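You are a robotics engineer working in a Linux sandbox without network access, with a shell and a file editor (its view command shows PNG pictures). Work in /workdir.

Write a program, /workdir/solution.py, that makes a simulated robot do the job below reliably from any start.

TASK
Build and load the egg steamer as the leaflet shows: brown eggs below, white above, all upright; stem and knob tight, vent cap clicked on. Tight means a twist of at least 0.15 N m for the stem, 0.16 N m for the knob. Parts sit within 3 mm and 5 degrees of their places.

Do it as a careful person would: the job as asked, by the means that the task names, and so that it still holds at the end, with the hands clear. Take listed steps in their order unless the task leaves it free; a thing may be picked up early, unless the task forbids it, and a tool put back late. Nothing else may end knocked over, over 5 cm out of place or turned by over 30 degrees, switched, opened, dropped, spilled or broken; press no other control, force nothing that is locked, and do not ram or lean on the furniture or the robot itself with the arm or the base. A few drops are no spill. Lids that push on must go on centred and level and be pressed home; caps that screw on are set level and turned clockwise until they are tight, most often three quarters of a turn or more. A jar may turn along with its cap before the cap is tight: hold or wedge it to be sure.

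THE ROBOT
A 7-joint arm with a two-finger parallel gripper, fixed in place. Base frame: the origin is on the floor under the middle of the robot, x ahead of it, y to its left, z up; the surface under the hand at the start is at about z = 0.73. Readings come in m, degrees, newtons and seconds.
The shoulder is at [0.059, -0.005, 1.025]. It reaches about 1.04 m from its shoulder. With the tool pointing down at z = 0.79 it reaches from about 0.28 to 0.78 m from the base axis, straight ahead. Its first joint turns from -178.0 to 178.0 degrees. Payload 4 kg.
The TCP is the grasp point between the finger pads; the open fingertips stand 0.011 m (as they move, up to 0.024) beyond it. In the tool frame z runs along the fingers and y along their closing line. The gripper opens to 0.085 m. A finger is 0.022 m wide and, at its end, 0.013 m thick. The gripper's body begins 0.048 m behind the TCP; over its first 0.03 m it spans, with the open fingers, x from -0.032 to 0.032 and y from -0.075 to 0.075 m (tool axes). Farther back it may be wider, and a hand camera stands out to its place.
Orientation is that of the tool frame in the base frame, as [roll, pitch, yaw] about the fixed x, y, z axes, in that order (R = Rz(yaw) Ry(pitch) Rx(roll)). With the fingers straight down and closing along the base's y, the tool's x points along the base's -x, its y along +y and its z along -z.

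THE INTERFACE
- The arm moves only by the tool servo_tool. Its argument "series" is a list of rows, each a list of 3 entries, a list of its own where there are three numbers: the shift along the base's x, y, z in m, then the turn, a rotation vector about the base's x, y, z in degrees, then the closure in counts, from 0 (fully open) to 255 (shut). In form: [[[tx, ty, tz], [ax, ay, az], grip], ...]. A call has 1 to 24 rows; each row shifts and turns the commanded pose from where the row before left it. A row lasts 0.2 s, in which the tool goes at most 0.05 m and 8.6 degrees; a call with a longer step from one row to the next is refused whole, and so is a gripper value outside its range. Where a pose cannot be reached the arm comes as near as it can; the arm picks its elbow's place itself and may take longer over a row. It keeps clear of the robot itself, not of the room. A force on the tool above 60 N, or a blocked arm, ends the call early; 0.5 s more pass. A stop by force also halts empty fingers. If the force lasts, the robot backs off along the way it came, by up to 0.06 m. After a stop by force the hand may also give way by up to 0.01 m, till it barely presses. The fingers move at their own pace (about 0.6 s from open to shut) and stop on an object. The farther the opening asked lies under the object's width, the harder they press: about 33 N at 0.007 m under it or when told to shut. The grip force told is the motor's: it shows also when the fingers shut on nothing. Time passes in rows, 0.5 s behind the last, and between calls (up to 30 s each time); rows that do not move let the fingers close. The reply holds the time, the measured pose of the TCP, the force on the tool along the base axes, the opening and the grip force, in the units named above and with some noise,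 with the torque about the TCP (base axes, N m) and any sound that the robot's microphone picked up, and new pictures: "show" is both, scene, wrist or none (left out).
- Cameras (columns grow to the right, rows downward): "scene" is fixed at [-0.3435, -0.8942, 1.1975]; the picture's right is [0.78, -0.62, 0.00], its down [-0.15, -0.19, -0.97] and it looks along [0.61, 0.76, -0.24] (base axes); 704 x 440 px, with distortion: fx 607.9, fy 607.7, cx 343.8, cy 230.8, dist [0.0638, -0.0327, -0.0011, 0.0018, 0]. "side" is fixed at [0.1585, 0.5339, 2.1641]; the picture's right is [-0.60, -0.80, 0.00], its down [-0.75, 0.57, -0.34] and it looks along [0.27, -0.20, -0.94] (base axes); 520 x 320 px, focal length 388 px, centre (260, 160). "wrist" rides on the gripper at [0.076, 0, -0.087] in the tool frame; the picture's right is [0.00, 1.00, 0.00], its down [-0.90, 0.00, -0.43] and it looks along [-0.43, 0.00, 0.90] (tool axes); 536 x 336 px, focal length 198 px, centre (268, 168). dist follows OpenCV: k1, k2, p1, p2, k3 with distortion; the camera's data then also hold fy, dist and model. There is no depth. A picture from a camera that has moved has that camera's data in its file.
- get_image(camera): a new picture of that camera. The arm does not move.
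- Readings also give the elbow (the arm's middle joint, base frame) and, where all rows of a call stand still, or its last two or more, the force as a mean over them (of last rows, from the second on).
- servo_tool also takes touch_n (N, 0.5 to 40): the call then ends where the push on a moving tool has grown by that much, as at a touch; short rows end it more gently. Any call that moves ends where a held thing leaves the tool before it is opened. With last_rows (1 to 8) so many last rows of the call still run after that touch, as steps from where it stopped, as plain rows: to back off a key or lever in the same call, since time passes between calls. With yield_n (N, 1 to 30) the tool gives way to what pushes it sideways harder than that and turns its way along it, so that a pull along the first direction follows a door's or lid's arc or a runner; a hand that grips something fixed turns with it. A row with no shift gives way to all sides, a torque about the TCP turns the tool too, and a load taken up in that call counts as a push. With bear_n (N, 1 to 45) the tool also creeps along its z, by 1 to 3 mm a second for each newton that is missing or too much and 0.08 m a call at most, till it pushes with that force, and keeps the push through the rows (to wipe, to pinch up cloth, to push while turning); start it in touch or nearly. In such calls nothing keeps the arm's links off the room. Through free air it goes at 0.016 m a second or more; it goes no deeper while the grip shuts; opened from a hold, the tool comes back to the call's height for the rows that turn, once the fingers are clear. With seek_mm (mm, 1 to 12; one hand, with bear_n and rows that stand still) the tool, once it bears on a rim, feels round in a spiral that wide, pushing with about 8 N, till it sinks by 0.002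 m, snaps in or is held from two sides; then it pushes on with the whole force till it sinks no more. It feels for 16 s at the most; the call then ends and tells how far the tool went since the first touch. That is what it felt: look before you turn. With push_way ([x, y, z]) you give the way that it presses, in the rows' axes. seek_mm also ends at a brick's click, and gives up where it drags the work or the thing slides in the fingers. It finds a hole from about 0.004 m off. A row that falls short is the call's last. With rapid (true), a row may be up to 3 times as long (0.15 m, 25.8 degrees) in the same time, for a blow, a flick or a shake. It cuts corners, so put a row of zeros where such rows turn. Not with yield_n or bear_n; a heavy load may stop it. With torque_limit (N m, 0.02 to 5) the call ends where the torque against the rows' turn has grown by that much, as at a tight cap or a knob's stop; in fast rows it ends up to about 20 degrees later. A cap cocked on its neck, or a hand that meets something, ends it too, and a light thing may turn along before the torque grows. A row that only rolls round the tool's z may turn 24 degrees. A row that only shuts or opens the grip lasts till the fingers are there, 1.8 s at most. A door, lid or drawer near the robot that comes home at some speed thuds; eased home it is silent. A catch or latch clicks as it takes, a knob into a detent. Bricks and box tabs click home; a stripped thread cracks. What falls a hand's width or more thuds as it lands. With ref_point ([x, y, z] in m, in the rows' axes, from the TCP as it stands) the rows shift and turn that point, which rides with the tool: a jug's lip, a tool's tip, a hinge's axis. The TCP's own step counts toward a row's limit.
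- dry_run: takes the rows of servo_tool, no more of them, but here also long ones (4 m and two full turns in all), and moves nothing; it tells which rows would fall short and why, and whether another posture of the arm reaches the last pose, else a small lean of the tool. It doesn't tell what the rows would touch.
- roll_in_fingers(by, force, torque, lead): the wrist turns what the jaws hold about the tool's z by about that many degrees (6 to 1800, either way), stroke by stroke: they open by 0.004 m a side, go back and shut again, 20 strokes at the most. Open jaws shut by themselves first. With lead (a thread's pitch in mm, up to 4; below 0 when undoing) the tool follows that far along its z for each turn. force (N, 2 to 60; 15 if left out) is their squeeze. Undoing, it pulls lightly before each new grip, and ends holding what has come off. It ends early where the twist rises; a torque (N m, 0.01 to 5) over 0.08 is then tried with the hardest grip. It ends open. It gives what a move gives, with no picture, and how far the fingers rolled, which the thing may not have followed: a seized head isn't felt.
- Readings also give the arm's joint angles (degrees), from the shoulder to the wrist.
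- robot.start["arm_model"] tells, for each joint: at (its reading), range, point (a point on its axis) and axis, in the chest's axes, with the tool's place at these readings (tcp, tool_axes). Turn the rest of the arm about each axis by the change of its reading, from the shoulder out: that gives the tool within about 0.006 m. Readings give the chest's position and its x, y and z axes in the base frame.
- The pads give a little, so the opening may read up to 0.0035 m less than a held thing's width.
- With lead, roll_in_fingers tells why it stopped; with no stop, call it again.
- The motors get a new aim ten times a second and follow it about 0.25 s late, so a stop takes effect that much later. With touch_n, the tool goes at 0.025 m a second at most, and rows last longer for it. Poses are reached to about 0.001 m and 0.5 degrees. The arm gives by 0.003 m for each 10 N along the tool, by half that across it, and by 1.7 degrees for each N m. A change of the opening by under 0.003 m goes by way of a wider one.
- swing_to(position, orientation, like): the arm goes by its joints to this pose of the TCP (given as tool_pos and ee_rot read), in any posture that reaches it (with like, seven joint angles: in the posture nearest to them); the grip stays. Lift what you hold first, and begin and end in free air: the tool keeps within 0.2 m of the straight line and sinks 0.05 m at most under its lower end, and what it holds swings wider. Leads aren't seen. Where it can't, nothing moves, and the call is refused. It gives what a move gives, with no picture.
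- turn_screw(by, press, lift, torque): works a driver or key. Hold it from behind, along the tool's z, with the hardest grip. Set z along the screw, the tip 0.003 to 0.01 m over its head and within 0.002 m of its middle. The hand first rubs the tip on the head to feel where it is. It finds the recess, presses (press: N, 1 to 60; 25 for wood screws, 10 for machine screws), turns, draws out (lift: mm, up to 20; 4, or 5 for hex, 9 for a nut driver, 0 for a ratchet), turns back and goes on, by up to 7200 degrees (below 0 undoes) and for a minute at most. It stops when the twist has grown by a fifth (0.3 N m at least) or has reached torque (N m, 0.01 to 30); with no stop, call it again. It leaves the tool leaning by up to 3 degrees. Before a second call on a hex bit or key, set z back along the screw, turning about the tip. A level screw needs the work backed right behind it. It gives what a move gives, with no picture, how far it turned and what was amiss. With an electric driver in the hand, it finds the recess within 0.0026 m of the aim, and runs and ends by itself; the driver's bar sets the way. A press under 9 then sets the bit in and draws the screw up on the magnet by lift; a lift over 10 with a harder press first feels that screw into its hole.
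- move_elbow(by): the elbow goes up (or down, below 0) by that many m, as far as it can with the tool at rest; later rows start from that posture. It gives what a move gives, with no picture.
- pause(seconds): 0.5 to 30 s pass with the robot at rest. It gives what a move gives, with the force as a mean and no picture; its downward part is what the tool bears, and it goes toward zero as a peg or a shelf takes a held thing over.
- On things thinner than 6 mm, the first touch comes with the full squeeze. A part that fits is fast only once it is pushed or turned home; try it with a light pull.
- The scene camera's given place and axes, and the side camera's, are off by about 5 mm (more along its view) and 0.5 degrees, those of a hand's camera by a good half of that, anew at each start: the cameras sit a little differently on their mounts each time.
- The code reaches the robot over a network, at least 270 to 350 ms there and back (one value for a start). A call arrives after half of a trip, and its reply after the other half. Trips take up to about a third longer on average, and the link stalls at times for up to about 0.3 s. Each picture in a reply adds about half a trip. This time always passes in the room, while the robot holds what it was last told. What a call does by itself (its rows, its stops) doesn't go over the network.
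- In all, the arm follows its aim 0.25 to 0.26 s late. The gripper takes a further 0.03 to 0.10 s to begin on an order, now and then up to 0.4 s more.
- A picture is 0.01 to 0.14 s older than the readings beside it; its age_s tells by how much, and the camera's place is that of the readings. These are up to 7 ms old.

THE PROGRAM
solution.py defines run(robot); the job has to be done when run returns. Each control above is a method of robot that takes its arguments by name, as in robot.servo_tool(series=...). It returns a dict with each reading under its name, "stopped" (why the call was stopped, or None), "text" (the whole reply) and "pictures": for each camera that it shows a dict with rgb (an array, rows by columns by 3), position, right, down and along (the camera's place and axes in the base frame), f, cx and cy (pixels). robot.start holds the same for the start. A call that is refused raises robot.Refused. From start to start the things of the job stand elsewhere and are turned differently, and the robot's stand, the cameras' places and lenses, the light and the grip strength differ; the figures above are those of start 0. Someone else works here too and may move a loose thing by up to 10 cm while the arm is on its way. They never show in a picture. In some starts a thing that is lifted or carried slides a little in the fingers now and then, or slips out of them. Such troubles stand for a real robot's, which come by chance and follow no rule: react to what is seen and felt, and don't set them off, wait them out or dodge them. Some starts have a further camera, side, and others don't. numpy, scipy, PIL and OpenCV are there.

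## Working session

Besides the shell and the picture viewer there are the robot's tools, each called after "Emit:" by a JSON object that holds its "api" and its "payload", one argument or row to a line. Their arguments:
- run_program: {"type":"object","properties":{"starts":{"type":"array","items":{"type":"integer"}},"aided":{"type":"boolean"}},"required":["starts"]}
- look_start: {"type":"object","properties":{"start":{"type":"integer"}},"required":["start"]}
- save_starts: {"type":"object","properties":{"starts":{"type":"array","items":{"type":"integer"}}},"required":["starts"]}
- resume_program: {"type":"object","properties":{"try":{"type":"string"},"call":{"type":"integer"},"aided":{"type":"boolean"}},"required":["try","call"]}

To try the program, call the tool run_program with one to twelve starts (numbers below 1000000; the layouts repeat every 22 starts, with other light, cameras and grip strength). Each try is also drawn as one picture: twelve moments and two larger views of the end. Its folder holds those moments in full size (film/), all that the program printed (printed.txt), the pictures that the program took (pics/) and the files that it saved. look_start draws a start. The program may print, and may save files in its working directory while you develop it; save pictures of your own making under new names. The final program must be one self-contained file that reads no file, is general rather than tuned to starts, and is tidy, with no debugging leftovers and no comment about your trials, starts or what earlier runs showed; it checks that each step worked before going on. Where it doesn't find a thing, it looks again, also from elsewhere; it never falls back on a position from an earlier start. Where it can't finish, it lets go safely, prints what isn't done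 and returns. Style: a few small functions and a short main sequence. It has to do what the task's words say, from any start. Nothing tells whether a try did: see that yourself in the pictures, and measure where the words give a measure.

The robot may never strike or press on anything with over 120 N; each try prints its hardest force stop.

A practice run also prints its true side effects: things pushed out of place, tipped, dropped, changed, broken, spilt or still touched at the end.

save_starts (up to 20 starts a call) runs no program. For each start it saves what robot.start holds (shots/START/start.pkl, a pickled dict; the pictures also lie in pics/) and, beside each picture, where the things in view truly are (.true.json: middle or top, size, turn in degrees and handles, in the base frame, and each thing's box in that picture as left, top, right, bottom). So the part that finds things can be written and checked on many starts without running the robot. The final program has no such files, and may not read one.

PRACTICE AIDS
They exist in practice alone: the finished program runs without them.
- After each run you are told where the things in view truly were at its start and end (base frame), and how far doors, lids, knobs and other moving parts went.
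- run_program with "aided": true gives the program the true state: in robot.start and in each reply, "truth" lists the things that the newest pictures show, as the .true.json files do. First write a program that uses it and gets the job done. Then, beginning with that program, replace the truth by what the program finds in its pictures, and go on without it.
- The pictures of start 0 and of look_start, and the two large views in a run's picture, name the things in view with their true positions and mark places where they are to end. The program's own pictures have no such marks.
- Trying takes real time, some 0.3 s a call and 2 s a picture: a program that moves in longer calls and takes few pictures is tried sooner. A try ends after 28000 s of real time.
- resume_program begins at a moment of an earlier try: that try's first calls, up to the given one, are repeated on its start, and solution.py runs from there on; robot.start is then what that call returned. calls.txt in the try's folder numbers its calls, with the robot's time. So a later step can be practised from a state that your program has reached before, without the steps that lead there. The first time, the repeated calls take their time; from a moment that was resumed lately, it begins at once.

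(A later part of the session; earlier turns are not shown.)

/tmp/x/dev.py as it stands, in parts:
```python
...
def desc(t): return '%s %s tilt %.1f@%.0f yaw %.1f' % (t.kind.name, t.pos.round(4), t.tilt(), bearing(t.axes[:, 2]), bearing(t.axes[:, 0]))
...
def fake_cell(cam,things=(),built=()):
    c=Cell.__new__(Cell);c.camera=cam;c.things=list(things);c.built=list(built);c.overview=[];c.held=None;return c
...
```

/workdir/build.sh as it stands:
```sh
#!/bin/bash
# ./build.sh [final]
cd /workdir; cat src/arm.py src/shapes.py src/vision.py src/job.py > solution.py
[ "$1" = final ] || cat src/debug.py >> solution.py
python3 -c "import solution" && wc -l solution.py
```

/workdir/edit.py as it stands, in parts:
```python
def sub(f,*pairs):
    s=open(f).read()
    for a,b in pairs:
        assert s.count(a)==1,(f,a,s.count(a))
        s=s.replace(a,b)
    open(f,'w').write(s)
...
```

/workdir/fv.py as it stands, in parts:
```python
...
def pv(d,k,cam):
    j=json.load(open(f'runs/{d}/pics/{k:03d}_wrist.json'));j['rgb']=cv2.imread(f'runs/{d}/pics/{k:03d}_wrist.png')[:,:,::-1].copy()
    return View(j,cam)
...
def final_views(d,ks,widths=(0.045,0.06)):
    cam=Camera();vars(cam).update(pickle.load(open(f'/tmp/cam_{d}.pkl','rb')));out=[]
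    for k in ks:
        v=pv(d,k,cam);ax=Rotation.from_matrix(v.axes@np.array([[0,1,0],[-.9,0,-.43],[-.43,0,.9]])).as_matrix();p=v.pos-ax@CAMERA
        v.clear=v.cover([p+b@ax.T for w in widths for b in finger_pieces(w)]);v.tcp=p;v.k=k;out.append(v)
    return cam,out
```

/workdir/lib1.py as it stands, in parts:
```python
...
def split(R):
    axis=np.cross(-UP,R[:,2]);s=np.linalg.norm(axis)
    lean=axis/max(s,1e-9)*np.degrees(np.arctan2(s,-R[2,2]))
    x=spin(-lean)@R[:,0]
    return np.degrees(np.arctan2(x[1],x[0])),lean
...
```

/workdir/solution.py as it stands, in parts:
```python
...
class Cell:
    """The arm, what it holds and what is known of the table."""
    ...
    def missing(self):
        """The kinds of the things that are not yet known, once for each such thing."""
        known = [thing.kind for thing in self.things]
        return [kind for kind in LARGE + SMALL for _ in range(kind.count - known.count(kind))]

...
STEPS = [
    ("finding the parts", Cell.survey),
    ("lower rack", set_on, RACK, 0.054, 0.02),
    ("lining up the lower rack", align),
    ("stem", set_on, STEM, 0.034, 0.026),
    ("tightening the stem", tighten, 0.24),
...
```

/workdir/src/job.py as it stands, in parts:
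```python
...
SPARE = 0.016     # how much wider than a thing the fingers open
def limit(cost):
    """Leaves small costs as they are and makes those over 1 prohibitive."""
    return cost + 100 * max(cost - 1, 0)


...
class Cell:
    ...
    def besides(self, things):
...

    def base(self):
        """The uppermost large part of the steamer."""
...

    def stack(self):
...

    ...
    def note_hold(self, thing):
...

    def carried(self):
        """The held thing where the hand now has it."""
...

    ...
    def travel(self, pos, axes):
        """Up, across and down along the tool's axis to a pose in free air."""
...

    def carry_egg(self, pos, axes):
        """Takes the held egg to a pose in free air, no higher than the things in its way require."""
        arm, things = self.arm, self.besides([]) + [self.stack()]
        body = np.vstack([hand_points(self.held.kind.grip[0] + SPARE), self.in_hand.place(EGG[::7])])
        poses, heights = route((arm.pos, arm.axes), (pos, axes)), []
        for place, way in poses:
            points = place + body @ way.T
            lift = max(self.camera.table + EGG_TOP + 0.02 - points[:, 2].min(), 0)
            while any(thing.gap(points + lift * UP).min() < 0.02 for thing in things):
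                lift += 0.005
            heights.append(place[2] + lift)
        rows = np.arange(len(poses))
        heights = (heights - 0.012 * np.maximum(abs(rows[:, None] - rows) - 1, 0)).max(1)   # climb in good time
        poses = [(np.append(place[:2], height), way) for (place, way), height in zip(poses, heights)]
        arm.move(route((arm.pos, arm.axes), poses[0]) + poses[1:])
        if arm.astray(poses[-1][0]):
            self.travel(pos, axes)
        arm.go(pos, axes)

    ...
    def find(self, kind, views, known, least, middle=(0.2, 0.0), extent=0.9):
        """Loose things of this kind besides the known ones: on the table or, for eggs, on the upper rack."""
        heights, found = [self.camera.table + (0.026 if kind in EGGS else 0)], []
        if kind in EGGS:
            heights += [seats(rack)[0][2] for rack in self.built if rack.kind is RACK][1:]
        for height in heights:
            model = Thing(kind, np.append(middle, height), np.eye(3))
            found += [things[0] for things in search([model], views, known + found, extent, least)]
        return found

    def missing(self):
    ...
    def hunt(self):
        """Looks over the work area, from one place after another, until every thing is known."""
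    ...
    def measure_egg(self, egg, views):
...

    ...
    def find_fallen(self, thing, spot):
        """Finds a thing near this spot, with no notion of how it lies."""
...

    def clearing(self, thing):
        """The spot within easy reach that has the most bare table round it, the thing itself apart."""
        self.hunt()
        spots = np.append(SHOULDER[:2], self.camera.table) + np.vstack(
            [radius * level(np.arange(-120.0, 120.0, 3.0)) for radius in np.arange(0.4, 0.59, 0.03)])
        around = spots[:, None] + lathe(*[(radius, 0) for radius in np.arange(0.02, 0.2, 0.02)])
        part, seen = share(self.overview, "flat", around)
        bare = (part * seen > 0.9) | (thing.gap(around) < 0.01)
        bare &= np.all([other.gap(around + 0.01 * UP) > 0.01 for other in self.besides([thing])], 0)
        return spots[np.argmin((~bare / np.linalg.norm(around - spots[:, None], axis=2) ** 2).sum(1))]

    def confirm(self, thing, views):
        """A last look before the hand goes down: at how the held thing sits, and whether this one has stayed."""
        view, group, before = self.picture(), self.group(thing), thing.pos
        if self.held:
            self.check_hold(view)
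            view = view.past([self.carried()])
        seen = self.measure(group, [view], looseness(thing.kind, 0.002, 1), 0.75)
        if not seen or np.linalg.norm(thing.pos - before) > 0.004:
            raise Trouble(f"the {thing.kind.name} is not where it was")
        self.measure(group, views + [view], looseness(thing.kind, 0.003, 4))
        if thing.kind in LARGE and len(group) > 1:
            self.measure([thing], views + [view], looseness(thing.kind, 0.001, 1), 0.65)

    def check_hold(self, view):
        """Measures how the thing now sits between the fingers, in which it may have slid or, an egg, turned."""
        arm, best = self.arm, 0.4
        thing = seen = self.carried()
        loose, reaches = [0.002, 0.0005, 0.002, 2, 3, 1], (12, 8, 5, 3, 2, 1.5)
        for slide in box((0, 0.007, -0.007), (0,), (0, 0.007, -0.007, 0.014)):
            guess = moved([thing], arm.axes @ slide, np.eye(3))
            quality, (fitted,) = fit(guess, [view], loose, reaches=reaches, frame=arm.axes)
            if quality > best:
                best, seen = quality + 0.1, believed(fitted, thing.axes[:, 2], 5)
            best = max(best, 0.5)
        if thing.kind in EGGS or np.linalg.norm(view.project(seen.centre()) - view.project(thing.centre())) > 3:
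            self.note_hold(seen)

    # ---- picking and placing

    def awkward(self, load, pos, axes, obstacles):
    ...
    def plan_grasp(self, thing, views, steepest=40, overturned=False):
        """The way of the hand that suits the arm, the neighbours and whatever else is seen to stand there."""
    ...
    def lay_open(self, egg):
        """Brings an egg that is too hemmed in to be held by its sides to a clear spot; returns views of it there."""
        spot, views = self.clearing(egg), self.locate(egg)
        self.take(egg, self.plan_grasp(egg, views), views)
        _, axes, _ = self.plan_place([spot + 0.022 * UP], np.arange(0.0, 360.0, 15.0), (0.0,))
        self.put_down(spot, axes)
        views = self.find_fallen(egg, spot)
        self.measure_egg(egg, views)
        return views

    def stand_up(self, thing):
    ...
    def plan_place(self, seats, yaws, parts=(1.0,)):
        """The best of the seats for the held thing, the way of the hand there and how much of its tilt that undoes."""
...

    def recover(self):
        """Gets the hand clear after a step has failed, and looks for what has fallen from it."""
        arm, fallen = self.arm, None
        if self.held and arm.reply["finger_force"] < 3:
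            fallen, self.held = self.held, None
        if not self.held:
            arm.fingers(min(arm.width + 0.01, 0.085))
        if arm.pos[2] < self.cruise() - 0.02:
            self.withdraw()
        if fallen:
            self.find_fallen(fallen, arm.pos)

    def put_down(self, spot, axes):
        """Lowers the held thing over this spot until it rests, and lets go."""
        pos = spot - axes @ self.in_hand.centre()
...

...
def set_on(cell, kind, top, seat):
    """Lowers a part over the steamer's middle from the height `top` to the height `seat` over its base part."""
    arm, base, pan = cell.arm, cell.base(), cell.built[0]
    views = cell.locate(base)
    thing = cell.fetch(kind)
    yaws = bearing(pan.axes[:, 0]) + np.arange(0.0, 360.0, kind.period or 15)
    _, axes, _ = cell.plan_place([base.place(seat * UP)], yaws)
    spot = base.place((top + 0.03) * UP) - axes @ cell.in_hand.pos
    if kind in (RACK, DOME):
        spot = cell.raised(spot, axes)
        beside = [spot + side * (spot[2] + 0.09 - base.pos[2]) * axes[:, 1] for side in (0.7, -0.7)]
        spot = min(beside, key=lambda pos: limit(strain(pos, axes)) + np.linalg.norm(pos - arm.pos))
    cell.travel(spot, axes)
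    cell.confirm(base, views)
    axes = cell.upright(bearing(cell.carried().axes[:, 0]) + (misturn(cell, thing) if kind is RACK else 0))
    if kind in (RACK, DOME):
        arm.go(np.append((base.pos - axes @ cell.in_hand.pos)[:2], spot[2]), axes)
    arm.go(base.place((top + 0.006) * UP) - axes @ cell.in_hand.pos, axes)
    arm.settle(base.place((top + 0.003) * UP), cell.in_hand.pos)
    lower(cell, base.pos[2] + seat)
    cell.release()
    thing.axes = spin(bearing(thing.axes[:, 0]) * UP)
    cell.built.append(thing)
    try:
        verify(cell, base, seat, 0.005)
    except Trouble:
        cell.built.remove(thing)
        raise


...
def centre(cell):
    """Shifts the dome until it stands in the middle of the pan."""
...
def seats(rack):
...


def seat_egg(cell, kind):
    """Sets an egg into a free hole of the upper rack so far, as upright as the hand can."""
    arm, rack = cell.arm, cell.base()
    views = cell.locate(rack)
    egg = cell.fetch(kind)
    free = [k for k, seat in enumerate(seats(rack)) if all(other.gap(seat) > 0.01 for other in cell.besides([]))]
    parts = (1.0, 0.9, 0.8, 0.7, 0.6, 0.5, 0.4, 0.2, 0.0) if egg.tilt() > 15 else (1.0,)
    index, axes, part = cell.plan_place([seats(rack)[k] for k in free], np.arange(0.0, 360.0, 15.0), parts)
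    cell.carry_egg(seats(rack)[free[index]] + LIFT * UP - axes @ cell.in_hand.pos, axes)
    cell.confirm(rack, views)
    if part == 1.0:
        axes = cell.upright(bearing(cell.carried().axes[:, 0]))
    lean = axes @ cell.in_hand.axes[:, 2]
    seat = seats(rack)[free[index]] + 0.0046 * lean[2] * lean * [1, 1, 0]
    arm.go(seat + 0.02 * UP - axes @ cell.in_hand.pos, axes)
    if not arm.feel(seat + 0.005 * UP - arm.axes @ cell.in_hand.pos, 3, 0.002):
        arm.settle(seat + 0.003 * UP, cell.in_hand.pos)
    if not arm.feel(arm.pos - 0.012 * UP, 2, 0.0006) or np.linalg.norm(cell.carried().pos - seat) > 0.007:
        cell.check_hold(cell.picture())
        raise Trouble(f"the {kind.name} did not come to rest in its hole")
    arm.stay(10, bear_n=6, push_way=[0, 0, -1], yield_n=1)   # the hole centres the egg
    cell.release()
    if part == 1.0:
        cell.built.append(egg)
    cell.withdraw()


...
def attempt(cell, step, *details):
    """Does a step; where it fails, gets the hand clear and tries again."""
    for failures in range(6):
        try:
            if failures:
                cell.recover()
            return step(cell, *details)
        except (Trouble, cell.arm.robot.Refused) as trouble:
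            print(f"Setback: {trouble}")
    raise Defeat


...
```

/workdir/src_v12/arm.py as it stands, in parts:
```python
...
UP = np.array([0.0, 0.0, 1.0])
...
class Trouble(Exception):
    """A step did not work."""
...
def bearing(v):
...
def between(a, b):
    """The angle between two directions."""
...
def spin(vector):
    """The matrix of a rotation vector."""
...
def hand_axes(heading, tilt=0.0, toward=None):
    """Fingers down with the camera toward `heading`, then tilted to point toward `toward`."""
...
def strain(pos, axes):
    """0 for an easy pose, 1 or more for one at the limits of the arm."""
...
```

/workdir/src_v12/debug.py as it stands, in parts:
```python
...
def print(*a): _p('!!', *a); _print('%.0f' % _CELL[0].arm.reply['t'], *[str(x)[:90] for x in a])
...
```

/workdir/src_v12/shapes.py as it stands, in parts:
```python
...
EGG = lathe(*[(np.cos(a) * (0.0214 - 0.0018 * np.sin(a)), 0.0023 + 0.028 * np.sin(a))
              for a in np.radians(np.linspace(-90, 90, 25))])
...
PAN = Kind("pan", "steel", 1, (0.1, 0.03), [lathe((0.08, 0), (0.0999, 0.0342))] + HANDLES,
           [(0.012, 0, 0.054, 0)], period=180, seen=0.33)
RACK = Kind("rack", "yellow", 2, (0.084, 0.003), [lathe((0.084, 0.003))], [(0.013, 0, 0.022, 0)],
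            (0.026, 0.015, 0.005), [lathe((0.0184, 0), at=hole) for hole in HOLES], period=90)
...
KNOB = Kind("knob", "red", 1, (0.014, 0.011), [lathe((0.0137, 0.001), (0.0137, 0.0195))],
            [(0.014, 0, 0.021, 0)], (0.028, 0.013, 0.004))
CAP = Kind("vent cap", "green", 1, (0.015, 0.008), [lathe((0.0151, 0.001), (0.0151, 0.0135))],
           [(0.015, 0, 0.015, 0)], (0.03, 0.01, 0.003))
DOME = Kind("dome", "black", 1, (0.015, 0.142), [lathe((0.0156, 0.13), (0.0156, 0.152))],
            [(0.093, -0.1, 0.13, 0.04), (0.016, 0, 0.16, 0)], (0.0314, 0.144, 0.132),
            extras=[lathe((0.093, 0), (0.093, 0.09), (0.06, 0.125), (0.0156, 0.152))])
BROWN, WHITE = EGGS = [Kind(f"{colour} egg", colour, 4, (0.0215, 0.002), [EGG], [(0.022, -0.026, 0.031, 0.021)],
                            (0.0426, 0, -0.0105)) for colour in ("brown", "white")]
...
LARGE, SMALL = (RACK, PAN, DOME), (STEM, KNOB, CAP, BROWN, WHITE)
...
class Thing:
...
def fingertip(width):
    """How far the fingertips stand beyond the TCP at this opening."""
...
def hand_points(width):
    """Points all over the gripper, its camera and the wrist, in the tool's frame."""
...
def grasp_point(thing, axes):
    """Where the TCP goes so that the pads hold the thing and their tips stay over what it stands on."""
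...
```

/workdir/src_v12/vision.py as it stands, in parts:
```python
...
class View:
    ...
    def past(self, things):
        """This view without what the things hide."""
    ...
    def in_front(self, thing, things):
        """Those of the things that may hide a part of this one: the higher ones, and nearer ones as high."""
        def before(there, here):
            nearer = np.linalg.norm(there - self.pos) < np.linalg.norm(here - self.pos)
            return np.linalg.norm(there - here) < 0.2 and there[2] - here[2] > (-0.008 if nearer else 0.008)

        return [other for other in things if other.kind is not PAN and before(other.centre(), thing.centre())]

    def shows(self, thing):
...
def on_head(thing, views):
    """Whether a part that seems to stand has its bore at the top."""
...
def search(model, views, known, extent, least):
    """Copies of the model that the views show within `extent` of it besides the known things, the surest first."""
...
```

```bash
cd /workdir && cat > e_tmp.py <<'EOF'
from edit import sub
sub("src/shapes.py", ("[(0.093, -0.1, 0.13, 0.04), (0.016, 0, 0.16, 0)]", "[(0.093, -0.1, 0.127, 0.04), (0.016, 0, 0.16, 0)]"))
sub("src/vision.py", ("""        return [other for other in things if other.kind is not PAN and before(other.centre(), thing.centre())]
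""", """        def under(other):
            return other.kind is PAN or other.kind is DOME and thing.pos[2] > other.pos[2] + 0.12

        return [other for other in things if not under(other) and before(other.centre(), thing.centre())]
"""))
sub("src/job.py",
("""    def carry_egg(self, pos, axes):
        \"\"\"Takes the held egg to a pose in free air, no higher than the things in its way require.\"\"\"
        arm, things = self.arm, self.besides([]) + [self.stack()]
        body = np.vstack([hand_points(self.held.kind.grip[0] + SPARE), self.in_hand.place(EGG[::7])])
""", """    def carry(self, pos, axes):
        \"\"\"Takes the small thing that is held to a pose in free air, no higher than the things in its way require.\"\"\"
        arm, kind, things = self.arm, self.held.kind, self.besides([]) + [self.stack()]
        body = np.vstack([hand_points(kind.grip[0] + SPARE), self.in_hand.place(kind.bodies[0][::7])])
"""),
("cell.carry_egg(", "cell.carry("),
("""        \"\"\"Loose things of this kind besides the known ones: on the table or, for eggs, on the upper rack.\"\"\"
        heights, found = [self.camera.table + (0.026 if kind in EGGS else 0)], []
        if kind in EGGS:
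            heights += [seats(rack)[0][2] for rack in self.built if rack.kind is RACK][1:]
        for height in heights:
            model = Thing(kind, np.append(middle, height), np.eye(3))
            found += [things[0] for things in search([model], views, known + found, extent, least)]
        return found
""", """        \"\"\"Loose things of this kind besides the known ones: on the table, or else on top of the steamer.\"\"\"
        areas, found = [(np.append(middle, self.camera.table + (0.026 if kind in EGGS else 0)), extent)], []
        if kind in SMALL and len(self.built) > 1:
            height = 0.13 if self.base().kind is DOME else 0.017 if kind in EGGS else 0.003
            areas.append((self.base().pos + height * UP, 0.13))
        for place, extent in areas:
            model = Thing(kind, place, np.eye(3))
            found += [things[0] for things in search([model], views, known + found, extent, least)]
        return found
"""),
("""the thing itself apart.\"\"\"
        self.hunt()
""", """the thing itself apart.\"\"\"
        if not self.held:
            self.hunt()
"""),
("""        if self.held:
            self.check_hold(view)
            view = view.past([self.carried()])
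""", """        if self.held:
            if not self.check_hold(view) and self.held.kind in (KNOB, CAP, BROWN):   # these stand out clearly
                self.lay_aside(self.clearing(self.held))
                raise Trouble("what was held had slid from between the pads")
            view = view.past([self.carried()])
"""),
("""        \"\"\"Measures how the thing now sits between the fingers, in which it may have slid or, an egg, turned.\"\"\"
""", """        \"\"\"Measures how the thing has slid or turned between the fingers; tells whether it was seen there.\"\"\"
"""),
("""            self.note_hold(seen)

""", """            self.note_hold(seen)
        return seen is not thing

"""),
("""        _, axes, _ = self.plan_place([spot + 0.022 * UP], np.arange(0.0, 360.0, 15.0), (0.0,))
        self.put_down(spot, axes)
        views = self.find_fallen(egg, spot)
        self.measure_egg(egg, views)
        return views
""", """        views = self.lay_aside(spot)
        self.measure_egg(egg, views)
        return views

    def lay_aside(self, spot):
        \"\"\"Lays the small thing that is held on this spot, to be taken anew; returns views of it there.\"\"\"
        thing = self.held
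        _, axes, _ = self.plan_place([spot + 0.022 * (thing.kind in EGGS) * UP], np.arange(0.0, 360.0, 15.0), (0.0,))
        self.put_down(spot, axes)
        return self.find_fallen(thing, spot)
"""),
("""    def recover(self):
        \"\"\"Gets the hand clear after a step has failed, and looks for what has fallen from it.\"\"\"
""", """    def recover(self, afresh=False):
        \"\"\"Gets the hand clear after a step has failed and looks for what has fallen; `afresh` gives up the grasp.\"\"\"
"""),
("""            self.find_fallen(fallen, arm.pos)
""", """            self.find_fallen(fallen, arm.pos)
        elif afresh and self.held and self.held.kind in SMALL:
            self.lay_aside(self.clearing(self.held))
"""),
("""        spot = min(beside, key=lambda pos: limit(strain(pos, axes)) + np.linalg.norm(pos - arm.pos))
    cell.travel(spot, axes)
""", """        spot = min(beside, key=lambda pos: limit(strain(pos, axes)) + np.linalg.norm(pos - arm.pos))
        cell.travel(spot, axes)
    else:
        cell.carry(spot, axes)
"""),
("""    for failures in range(6):
        try:
            if failures:
                cell.recover()
""", """    for failures in range(8):
        try:
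            if failures:
                cell.recover(afresh=failures == 4)
"""),
)
EOF
python3 e_tmp.py && ./build.sh && awk 'length>120' src/{arm,shapes,vision,job}.py; cat src/faults2.py; python3 t60.py 044_start166; cat > t71.py <<'EOF'
from fv import *
d='044_start166'
import os
ks=sorted(int(f.split('_')[0]) for f in os.listdir(f'runs/{d}/pics') if f.endswith('wrist.png'))
def scene(cam):
    x,y=0.582,0.131;I=np.eye(3)
    T=[Thing(PAN,np.array([x,y,.73]),spin(-93*UP)),Thing(RACK,np.array([x,y,.75]),spin(-4*UP)),Thing(RACK,np.array([x,y,.817]),spin(-3*UP)),Thing(DOME,np.array([x+.001,y,.752]),I)]
    return fake_cell(cam,T,T)
for sel in ([984,987],[984,987,990,993,996,999],[k for k in ks if k>1018][:5]):
    cam,V=final_views(d,sel);c=scene(cam)
    f=c.find(CAP,V,c.things,CAP.seen,(0.582,0.131),0.15);print(sel,[desc(t) for t in f])
cam,V=final_views(d,[984,987]);c=scene(cam);cap=c.find(CAP,V,c.things,CAP.seen,(0.582,0.131),0.15)[0];c.things.append(cap);c.bumps=[]
class A: pass
c.arm=A();c.arm.axes=hand_axes(0.)
print('on_head',on_head(cap,V));ax=c.plan_grasp(cap,V);print(bearing(ax[:,0]),between(ax[:,2],-UP),grasp_point(cap,ax))
cam,(v,)=final_views(d,[959],(0.03,));ax=Rotation.from_matrix(v.axes@np.array([[0,1,0],[-.9,0,-.43],[-.43,0,.9]])).as_matrix()
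c=scene(cam);c.arm=A();c.arm.pos,c.arm.axes,c.arm.reply=v.tcp,ax,dict(finger_force=20)
c.held=Thing(CAP,v.tcp-(fingertip(0.03)+0.003)*UP,np.eye(3));c.note_hold(c.held);print('hold seen',c.check_hold(v))
EOF
python3 t71.py
```

```text
1413 solution.py


_RNG = np.random.default_rng(); _DROPS = {}; _BAND = (0.03, 0.17); _TIMES = 1
_carry = Cell.carry_egg
def _drop(cell, pos, axes):
    arm, egg = cell.arm, cell.held
    key = len(cell.built)
    if _DROPS.get(key, 0) >= _TIMES or np.linalg.norm((arm.pos - cell.base().pos)[:2]) < 0.17: return _carry(cell, pos, axes)
    def move(poses):
        del arm.move
        far = np.array([np.linalg.norm((p - cell.base().pos)[:2]) for p, _ in poses]); want = _RNG.uniform(*_BAND)
        k = int(np.argmax(far <= max(want, far.min())))
        steps = [[(p - q).tolist(), turn_of(a @ b.T).tolist(), arm.grip] for (p, a), (q, b) in zip(poses, [(arm.pos, arm.axes)] + poses)][:k + 1]
        arm.grip = 90
        for s in steps[-2:]: s[2] = 90
        steps += [[[0, 0, 0], [0, 0, 0], 90]] * 3
        cutat = len(steps) % 24
        for part in [steps[:cutat]] + [steps[i:i + 24] for i in range(cutat, len(steps), 24)]:
            if part: arm.read(arm.robot.servo_tool(series=part))
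        _DROPS[key] = _DROPS.get(key, 0) + 1
        raise Trouble('DROP at r %.3f' % np.linalg.norm((arm.pos - cell.base().pos)[:2]))
    arm.move = move
    _carry(cell, pos, axes)
Cell.carry_egg = _drop
_hunt = Cell.hunt
def _lossy(cell):
    try: _hunt(cell)
    except Trouble:
        for kind in cell.missing(): kind.count -= 1; print('LOST', kind.name)
        raise
Cell.hunt = _lossy
0.9374568058904393 [ 0.0018  0.0006 -0.0001] [-0.0094  0.1606  0.0538] 0.7301216995634289
[984, 987] ['vent cap [0.6437 0.1439 0.881 ] tilt 0.0@0 yaw -1.1']
[984, 987, 990, 993, 996, 999] ['vent cap [0.6435 0.1438 0.8809] tilt 0.0@0 yaw -1.8']
[1019, 1022, 1025, 1028, 1031] ['vent cap [0.6435 0.144  0.8814] tilt 0.0@0 yaw 0.2']
on_head False
9.999999999999998 0.0 [0.6437 0.1439 0.9077]
hold seen False
```

```bash
cd /workdir && sed -e 's/carry_egg/carry/g' -e 's/_BAND = (0.03, 0.17); _TIMES = 1/_BAND = (0.02, 0.2); _TIMES = 2/' -e 's/< 0.17: return/< 0.11: return/' src/faults2.py | head -n -7 > src/faults3.py && cat >> src/faults3.py <<'EOF'
_check = Cell.check_hold; _FAKED = []
def _fake(cell, view):
    r = _check(cell, view)
    if cell.held.kind in (CAP, KNOB) and cell.held.kind not in _FAKED: _FAKED.append(cell.held.kind); return False
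    return r
Cell.check_hold = _fake
_hunt = Cell.hunt; _LOST = []
def _lossy(cell):
    try: _hunt(cell)
    except Trouble:
        print('LOST', [k.name for k in cell.missing()]); raise Defeat
Cell.hunt = _lossy
EOF
tail -n 16 src/faults3.py | head -4; ./build.sh && cat src/faults3.py >> solution.py && cat >> solution.py <<'EOF'
STEPS[1:] = [("dome", set_on, DOME, 0.136, 0.022)] + STEPS[13:15]
_ALL = list(STEPS)
EOF
python3 -c "import solution"
```

```text
        raise Trouble('DROP at r %.3f' % np.linalg.norm((arm.pos - cell.base().pos)[:2]))
    arm.move = move
    _carry(cell, pos, axes)
Cell.carry = _drop
1413 solution.py
```

Emit:
{"api": "run_program", "payload": {
  "starts": [166,174,0,14,5,10],
  "aided": true
}}

```text
start 166: the program ran to its end; ended at 374 s after 206 calls; force stops 0; side effects: none; picture: runs/045_start166/film.png
truly, at the start (base frame, m): steamer pan middle [0.588, 0.13, 0.757], turned -90.0 degrees; egg rack middle [0.81, 0.483, 0.741], turned 81.0 degrees; egg rack middle [0.766, 0.27, 0.741], turned -90.0 degrees; large egg middle [0.521, 0.515, 0.765], turned -90.0 degrees; large egg middle [0.557, 0.586, 0.758], turned -83.0 degrees; large egg middle [0.521, 0.389, 0.765], turned -90.0 degrees; large egg middle [0.461, 0.448, 0.758], turned -91.0 degrees; large egg middle [0.585, 0.515, 0.765], turned -90.0 degrees; large egg middle [0.585, 0.452, 0.765], turned -90.0 degrees; large egg middle [0.585, 0.389, 0.765], turned -90.0 degrees; large egg middle [0.585, 0.326, 0.765], turned -90.0 degrees; steamer dome middle [0.739, -0.123, 0.81], turned 81.0 degrees; stem middle [0.746, 0.052, 0.769], turned 8.0 degrees; knob middle [0.521, -0.044, 0.74], turned -130.0 degrees; vent cap middle [0.508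, -0.191, 0.737], turned 42.0 degrees; egg holder middle [0.553, 0.42, 0.74], turned -90.0 degrees
truly, at the end (base frame, m): steamer pan middle [0.588, 0.132, 0.757], turned -93.0 degrees; egg rack middle [0.81, 0.483, 0.741], turned 81.0 degrees; egg rack middle [0.766, 0.27, 0.741], turned -90.0 degrees; large egg middle [0.521, 0.515, 0.765], turned -90.0 degrees; large egg middle [0.557, 0.586, 0.758], turned -83.0 degrees; large egg middle [0.521, 0.389, 0.765], turned -90.0 degrees; large egg middle [0.461, 0.448, 0.758], turned -91.0 degrees; large egg middle [0.585, 0.515, 0.765], turned -90.0 degrees; large egg middle [0.585, 0.452, 0.765], turned -90.0 degrees; large egg middle [0.585, 0.389, 0.765], turned -90.0 degrees; large egg middle [0.585, 0.326, 0.765], turned -90.0 degrees; steamer dome middle [0.587, 0.13, 0.832], turned 76.0 degrees; stem middle [0.746, 0.052, 0.769], turned 8.0 degrees; knob middle [0.521, -0.044, 0.74], turned -130.0 degrees; vent cap middle [0.584, 0.018, 0.768], turned 41.0 degrees; blue dishcloth middle [0.686, -0.369, 0.753]
262 Setback: DROP at r 0.046
296 Setback: the vent cap is not to be seen
371 LOST ['vent cap']
371 Not done: vent cap, pressing the vent cap home
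wall 396

start 174: the program ran to its end; ended at 514 s after 288 calls; force stops 0; side effects: none; picture: runs/045_start174/film.png
truly, at the start (base frame, m): steamer pan middle [0.488, 0.13, 0.757], turned -90.0 degrees; egg rack middle [0.677, 0.447, 0.741], turned -90.0 degrees; egg rack middle [0.663, 0.265, 0.741], turned -90.0 degrees; large egg middle [0.404, 0.566, 0.758], turned -94.0 degrees; large egg middle [0.544, 0.509, 0.758], turned 176.0 degrees; large egg middle [0.406, 0.368, 0.765], turned -90.0 degrees; large egg middle [0.406, 0.305, 0.765], turned -90.0 degrees; large egg middle [0.47, 0.493, 0.765], turned -90.0 degrees; large egg middle [0.474, 0.572, 0.758], turned -5.0 degrees; large egg middle [0.659, 0.582, 0.758], turned 137.0 degrees; large egg middle [0.642, 0.106, 0.758], turned 85.0 degrees; steamer dome middle [0.624, -0.137, 0.81], turned 57.0 degrees; stem middle [0.361, -0.02, 0.769], turned -84.0 degrees; knob middle [0.431, -0.053, 0.74], turned -138.0 degrees; vent cap middle [0.391, -0.143, 0.737], turned 171.0 degrees; egg holder middle [0.438, 0.399, 0.74], turned -90.0 degrees
truly, at the end (base frame, m): steamer pan middle [0.488, 0.13, 0.757], turned -90.0 degrees; egg rack middle [0.677, 0.447, 0.741], turned -90.0 degrees; egg rack middle [0.663, 0.265, 0.741], turned -90.0 degrees; large egg middle [0.404, 0.566, 0.758], turned -94.0 degrees; large egg middle [0.544, 0.509, 0.758], turned 176.0 degrees; large egg middle [0.406, 0.368, 0.765], turned -90.0 degrees; large egg middle [0.406, 0.305, 0.765], turned -90.0 degrees; large egg middle [0.47, 0.493, 0.765], turned -90.0 degrees; large egg middle [0.474, 0.572, 0.758], turned -5.0 degrees; large egg middle [0.659, 0.582, 0.758], turned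 137.0 degrees; large egg middle [0.642, 0.106, 0.758], turned 85.0 degrees; steamer dome middle [0.488, 0.13, 0.832], turned 61.0 degrees; stem middle [0.361, -0.02, 0.769], turned -84.0 degrees; knob middle [0.431, -0.053, 0.74], turned -138.0 degrees; vent cap middle [0.488, 0.13, 0.912], turned 164.0 degrees; egg holder middle [0.438, 0.399, 0.74], turned -90.0 degrees
240 Setback: the fingers did not get the vent cap
284 Setback: DROP at r 0.020
366 Setback: what was held had slid from between the pads
412 Setback: DROP at r 0.135
wall 514

start 0: the program ran to its end; ended at 464 s after 258 calls; force stops 0; side effects: none; picture: runs/045_start0/film.png
truly, at the start (base frame, m): steamer pan middle [0.513, 0.086, 0.757], turned -91.0 degrees; egg rack middle [0.704, 0.484, 0.741], turned 83.0 degrees; egg rack middle [0.723, 0.237, 0.741], turned -92.0 degrees; large egg middle [0.471, 0.464, 0.765], turned -90.0 degrees; large egg middle [0.471, 0.401, 0.765], turned -90.0 degrees; large egg middle [0.471, 0.338, 0.765], turned -90.0 degrees; large egg middle [0.471, 0.275, 0.765], turned -90.0 degrees; large egg middle [0.493, 0.522, 0.758], turned -179.0 degrees; large egg middle [0.535, 0.401, 0.765], turned -90.0 degrees; large egg middle [0.409, 0.496, 0.758], turned 82.0 degrees; large egg middle [0.535, 0.275, 0.765], turned -90.0 degrees; steamer dome middle [0.693, -0.197, 0.81], turned -113.0 degrees; stem middle [0.446, -0.108, 0.769], turned -54.0 degrees; knob middle [0.652, 0.037, 0.74], turned -69.0 degrees; vent cap middle [0.527, -0.177, 0.737], turned 175.0 degrees; egg holder middle [0.503, 0.37, 0.74], turned -90.0 degrees
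truly, at the end (base frame, m): steamer pan middle [0.513, 0.086, 0.757], turned -91.0 degrees; egg rack middle [0.704, 0.484, 0.741], turned 83.0 degrees; egg rack middle [0.723, 0.237, 0.741], turned -92.0 degrees; large egg middle [0.471, 0.464, 0.765], turned -90.0 degrees; large egg middle [0.471, 0.401, 0.765], turned -90.0 degrees; large egg middle [0.471, 0.338, 0.765], turned -90.0 degrees; large egg middle [0.471, 0.275, 0.765], turned -90.0 degrees; large egg middle [0.493, 0.522, 0.758], turned -179.0 degrees; large egg middle [0.535, 0.401, 0.765], turned -90.0 degrees; large egg middle [0.409, 0.496, 0.758], turned 82.0 degrees; large egg middle [0.535, 0.275, 0.765], turned -90.0 degrees; steamer dome middle [0.515, 0.085, 0.832], turned -116.0 degrees; stem middle [0.446, -0.108, 0.769], turned -54.0 degrees; knob middle [0.652, 0.037, 0.74], turned -69.0 degrees; vent cap middle [0.515, 0.085, 0.912], turned 168.0 degrees; egg holder middle [0.503, 0.37, 0.74], turned -90.0 degrees
233 Setback: DROP at r 0.182
284 Setback: DROP at r 0.049
363 Setback: what was held had slid from between the pads
wall 469

start 14: the program ran to its end; ended at 482 s after 263 calls; force stops 0; side effects: none; picture: runs/045_start14/film.png
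truly, at the start (base frame, m): steamer pan middle [0.294, -0.311, 0.757], turned -139.0 degrees; egg rack middle [0.766, -0.275, 0.741], turned 69.0 degrees; egg rack middle [0.515, -0.352, 0.741], turned -135.0 degrees; large egg middle [0.601, -0.136, 0.758], turned 30.0 degrees; large egg middle [0.542, 0.069, 0.758], turned -102.0 degrees; large egg middle [0.422, -0.092, 0.765], turned -132.0 degrees; large egg middle [0.401, -0.469, 0.758], turned 7.0 degrees; large egg middle [0.554, -0.042, 0.765], turned -132.0 degrees; large egg middle [0.511, -0.088, 0.765], turned -132.0 degrees; large egg middle [0.662, -0.045, 0.758], turned 143.0 degrees; large egg middle [0.469, -0.135, 0.765], turned 37.0 degrees; steamer dome middle [0.236, -0.627, 0.81], turned -148.0 degrees; stem middle [-0.01, -0.557, 0.769], turned -115.0 degrees; knob middle [0.108, -0.48, 0.74], turned -70.0 degrees; vent cap middle [-0.008, -0.488, 0.737], turned -93.0 degrees; egg holder middle [0.466, -0.09, 0.74], turned -132.0 degrees
truly, at the end (base frame, m): steamer pan middle [0.294, -0.311, 0.757], turned -139.0 degrees; egg rack middle [0.766, -0.275, 0.741], turned 69.0 degrees; egg rack middle [0.515, -0.352, 0.741], turned -135.0 degrees; large egg middle [0.601, -0.136, 0.758], turned 30.0 degrees; large egg middle [0.542, 0.069, 0.758], turned -102.0 degrees; large egg middle [0.422, -0.092, 0.765], turned -132.0 degrees; large egg middle [0.401, -0.469, 0.758], turned 7.0 degrees; large egg middle [0.554, -0.042, 0.765], turned -132.0 degrees; large egg middle [0.511, -0.088, 0.765], turned -132.0 degrees; large egg middle [0.662, -0.045, 0.758], turned 143.0 degrees; large egg middle [0.469, -0.135, 0.765], turned 37.0 degrees; steamer dome middle [0.295, -0.312, 0.832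], turned -155.0 degrees; stem middle [-0.01, -0.557, 0.769], turned -115.0 degrees; knob middle [0.108, -0.48, 0.74], turned -70.0 degrees; vent cap middle [0.295, -0.312, 0.912], turned -97.0 degrees; egg holder middle [0.466, -0.09, 0.74], turned -132.0 degrees
240 Setback: DROP at r 0.014
323 Setback: what was held had slid from between the pads
368 Setback: DROP at r 0.193
wall 474

start 5: the program ran to its end; ended at 630 s after 329 calls; force stops 0; side effects: none; picture: runs/045_start5/film.png
truly, at the start (base frame, m): steamer pan middle [0.431, 0.089, 0.757], turned -91.0 degrees; egg rack middle [0.622, 0.424, 0.741], turned 68.0 degrees; egg rack middle [0.652, 0.203, 0.741], turned -91.0 degrees; large egg middle [0.386, 0.456, 0.765], turned -87.0 degrees; large egg middle [0.39, 0.393, 0.765], turned -87.0 degrees; large egg middle [0.393, 0.33, 0.765], turned -87.0 degrees; large egg middle [0.31, 0.302, 0.758], turned -137.0 degrees; large egg middle [0.45, 0.459, 0.765], turned -87.0 degrees; large egg middle [0.453, 0.396, 0.765], turned -87.0 degrees; large egg middle [0.449, 0.53, 0.758], turned -2.0 degrees; large egg middle [0.46, 0.27, 0.765], turned -87.0 degrees; steamer dome middle [0.583, -0.168, 0.81], turned 90.0 degrees; stem middle [0.367, -0.258, 0.769], turned 80.0 degrees; knob middle [0.372, -0.14, 0.74], turned -3.0 degrees; vent cap middle [0.504, -0.296, 0.737], turned 31.0 degrees; egg holder middle [0.423, 0.363, 0.74], turned -87.0 degrees
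truly, at the end (base frame, m): steamer pan middle [0.431, 0.089, 0.757], turned -91.0 degrees; egg rack middle [0.622, 0.424, 0.741], turned 68.0 degrees; egg rack middle [0.652, 0.203, 0.741], turned -91.0 degrees; large egg middle [0.386, 0.456, 0.765], turned -87.0 degrees; large egg middle [0.39, 0.393, 0.765], turned -87.0 degrees; large egg middle [0.393, 0.33, 0.765], turned -87.0 degrees; large egg middle [0.31, 0.302, 0.758], turned -137.0 degrees; large egg middle [0.45, 0.459, 0.765], turned -87.0 degrees; large egg middle [0.453, 0.396, 0.765], turned -87.0 degrees; large egg middle [0.449, 0.53, 0.758], turned -2.0 degrees; large egg middle [0.46, 0.27, 0.765], turned -87.0 degrees; steamer dome middle [0.429, 0.087, 0.832], turned 92.0 degrees; stem middle [0.367, -0.258, 0.769], turned 80.0 degrees; knob middle [0.372, -0.14, 0.74], turned -3.0 degrees; vent cap middle [0.429, 0.087, 0.912], turned 32.0 degrees; egg holder middle [0.423, 0.363, 0.74], turned -87.0 degrees
76 Setback: it found no way there; nothing moved
343 Setback: the hand met something at the vent cap
397 Setback: DROP at r 0.135
450 Setback: DROP at r 0.102
531 Setback: what was held had slid from between the pads
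wall 620

start 10: the program ran to its end; ended at 406 s after 225 calls; force stops 0; side effects: es vent on the floor; picture: runs/045_start10/film.png
truly, at the start (base frame, m): steamer pan middle [0.438, 0.08, 0.757], turned -90.0 degrees; egg rack middle [0.556, 0.401, 0.741], turned -89.0 degrees; egg rack middle [0.613, 0.215, 0.741], turned -90.0 degrees; large egg middle [0.351, 0.443, 0.765], turned -91.0 degrees; large egg middle [0.35, 0.38, 0.765], turned -91.0 degrees; large egg middle [0.35, 0.317, 0.765], turned -91.0 degrees; large egg middle [0.338, 0.534, 0.758], turned 39.0 degrees; large egg middle [0.57, 0.539, 0.758], turned -28.0 degrees; large egg middle [0.414, 0.379, 0.765], turned -91.0 degrees; large egg middle [0.413, 0.538, 0.758], turned 146.0 degrees; large egg middle [0.413, 0.253, 0.765], turned -91.0 degrees; steamer dome middle [0.571, -0.166, 0.81], turned 82.0 degrees; stem middle [0.396, -0.223, 0.769], turned -34.0 degrees; knob middle [0.4, -0.282, 0.74], turned 16.0 degrees; vent cap middle [0.319, -0.116, 0.737], turned 32.0 degrees; egg holder middle [0.382, 0.348, 0.74], turned -91.0 degrees
truly, at the end (base frame, m): steamer pan middle [0.438, 0.08, 0.757], turned -90.0 degrees; egg rack middle [0.556, 0.401, 0.741], turned -89.0 degrees; egg rack middle [0.613, 0.215, 0.741], turned -90.0 degrees; large egg middle [0.351, 0.443, 0.765], turned -91.0 degrees; large egg middle [0.35, 0.38, 0.765], turned -91.0 degrees; large egg middle [0.35, 0.317, 0.765], turned -91.0 degrees; large egg middle [0.338, 0.534, 0.758], turned 39.0 degrees; large egg middle [0.57, 0.539, 0.758], turned -28.0 degrees; large egg middle [0.414, 0.379, 0.765], turned -91.0 degrees; large egg middle [0.413, 0.538, 0.758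], turned 146.0 degrees; large egg middle [0.413, 0.253, 0.765], turned -91.0 degrees; steamer dome middle [0.439, 0.081, 0.832], turned 77.0 degrees; stem middle [0.396, -0.223, 0.769], turned -34.0 degrees; knob middle [0.4, -0.282, 0.74], turned 16.0 degrees; vent cap middle [0.421, -0.33, 0.007], turned -55.0 degrees; blue dishcloth middle [0.536, -0.419, 0.753]
232 Setback: the fingers did not get the vent cap
282 Setback: DROP at r 0.058
321 Setback: the vent cap is not to be seen
403 LOST ['vent cap']
403 Not done: vent cap, pressing the vent cap home
wall 380
```

```bash
cd /workdir; cat tr.sh; bash tr.sh 045_start5 55 100 | cut -c1-200 | head -30; echo ....; bash tr.sh 045_start5 325 345 | cut -c1-220 | head -30; echo ....; bash tr.sh 045_start174 222 241 | cut -c1-220| head -30;  echo ....; bash tr.sh 045_start10 215 233 | cut -c1-220| head -30
```

```text
# tr.sh RUN T0 T1 [all]
if [ -z "$4" ]; then F="^ *[0-9.]+ +(#[0-9]+ (st [0-9]+ +\[|swing)|pic|> )"; else F="^XXX"; fi
sed 's/ q \[[^]]*\]//' runs/$1/trace.txt | awk -v a=$2 -v b=$3 '$1>=a && $1<=b' | grep -vE "$F" | grep -v "fit check_hold" | cut -c1-175
  56.7   fit survey 11v 1t q 0.92 rack [0.6523 0.202  0.7302] tilt 0.0@0 yaw -1.2 TRUE [0.652, 0.203, 0.741] yaw -91.0 tilt 0
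  75.5 !! Setback: it found no way there; nothing moved
....
 327.3   fit update 2v 1t q 0.82 vent cap [ 0.5049 -0.2966  0.7305] tilt 0.0@0 yaw 1.9 TRUE [0.504, -0.296, 0.737] yaw 31.0 tilt 0
 327.3   contrast 1.02
 327.3   grasp heading 74 tilt 0 breadth 0.0300
 338.6   fit confirm 1v 1t q 0.84 vent cap [ 0.5049 -0.2962  0.7301] tilt 0.0@0 yaw 1.9 TRUE [0.504, -0.296, 0.737] yaw 31.0 tilt 0
 338.6   fit confirm 3v 1t q 0.80 vent cap [ 0.5048 -0.2963  0.73  ] tilt 0.0@0 yaw 2.0 TRUE [0.504, -0.296, 0.737] yaw 31.0 tilt 0
 338.6      #165 st 15 {'touch_n': 5} [0.5063, -0.2958, 0.7643] F [0.4, 0.7, 0.8] Mz 0.06 w 0.0462 0.8 ['stopped in row 15: TOUCH']
 343.2 !! Setback: the hand met something at the vent cap
....
 224.5   fit confirm 1v 1t q 0.88 vent cap [ 0.3908 -0.143   0.7301] tilt 0.0@0 yaw -0.1 TRUE [0.391, -0.143, 0.737] yaw 171.0 tilt 0
 224.5   fit confirm 3v 1t q 0.86 vent cap [ 0.3908 -0.1432  0.7303] tilt 0.0@0 yaw 0.3 TRUE [0.391, -0.143, 0.737] yaw 171.0 tilt 0
 224.5      #118 st 15 {'touch_n': 5} [0.3939, -0.1428, 0.7634] F [-0.7, -0.3, 0.0] Mz 0.01 w 0.0458 0.1 
 239.6 !! Setback: the fingers did not get the vent cap
....
 222.9   fit confirm 1v 1t q 0.92 vent cap [ 0.3181 -0.1154  0.7305] tilt 0.0@0 yaw 0.6 TRUE [0.319, -0.116, 0.737] yaw 32.0 tilt 0
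 222.9   fit confirm 3v 1t q 0.92 vent cap [ 0.3182 -0.1154  0.7307] tilt 0.0@0 yaw 1.4 TRUE [0.319, -0.116, 0.737] yaw 32.0 tilt 0
 222.9      #117 st 15 {'touch_n': 5} [0.3251, -0.1141, 0.7637] F [-0.1, -0.6, 0.1] Mz -0.01 w 0.0458 0.2 
 232.2 !! Setback: the fingers did not get the vent cap
```

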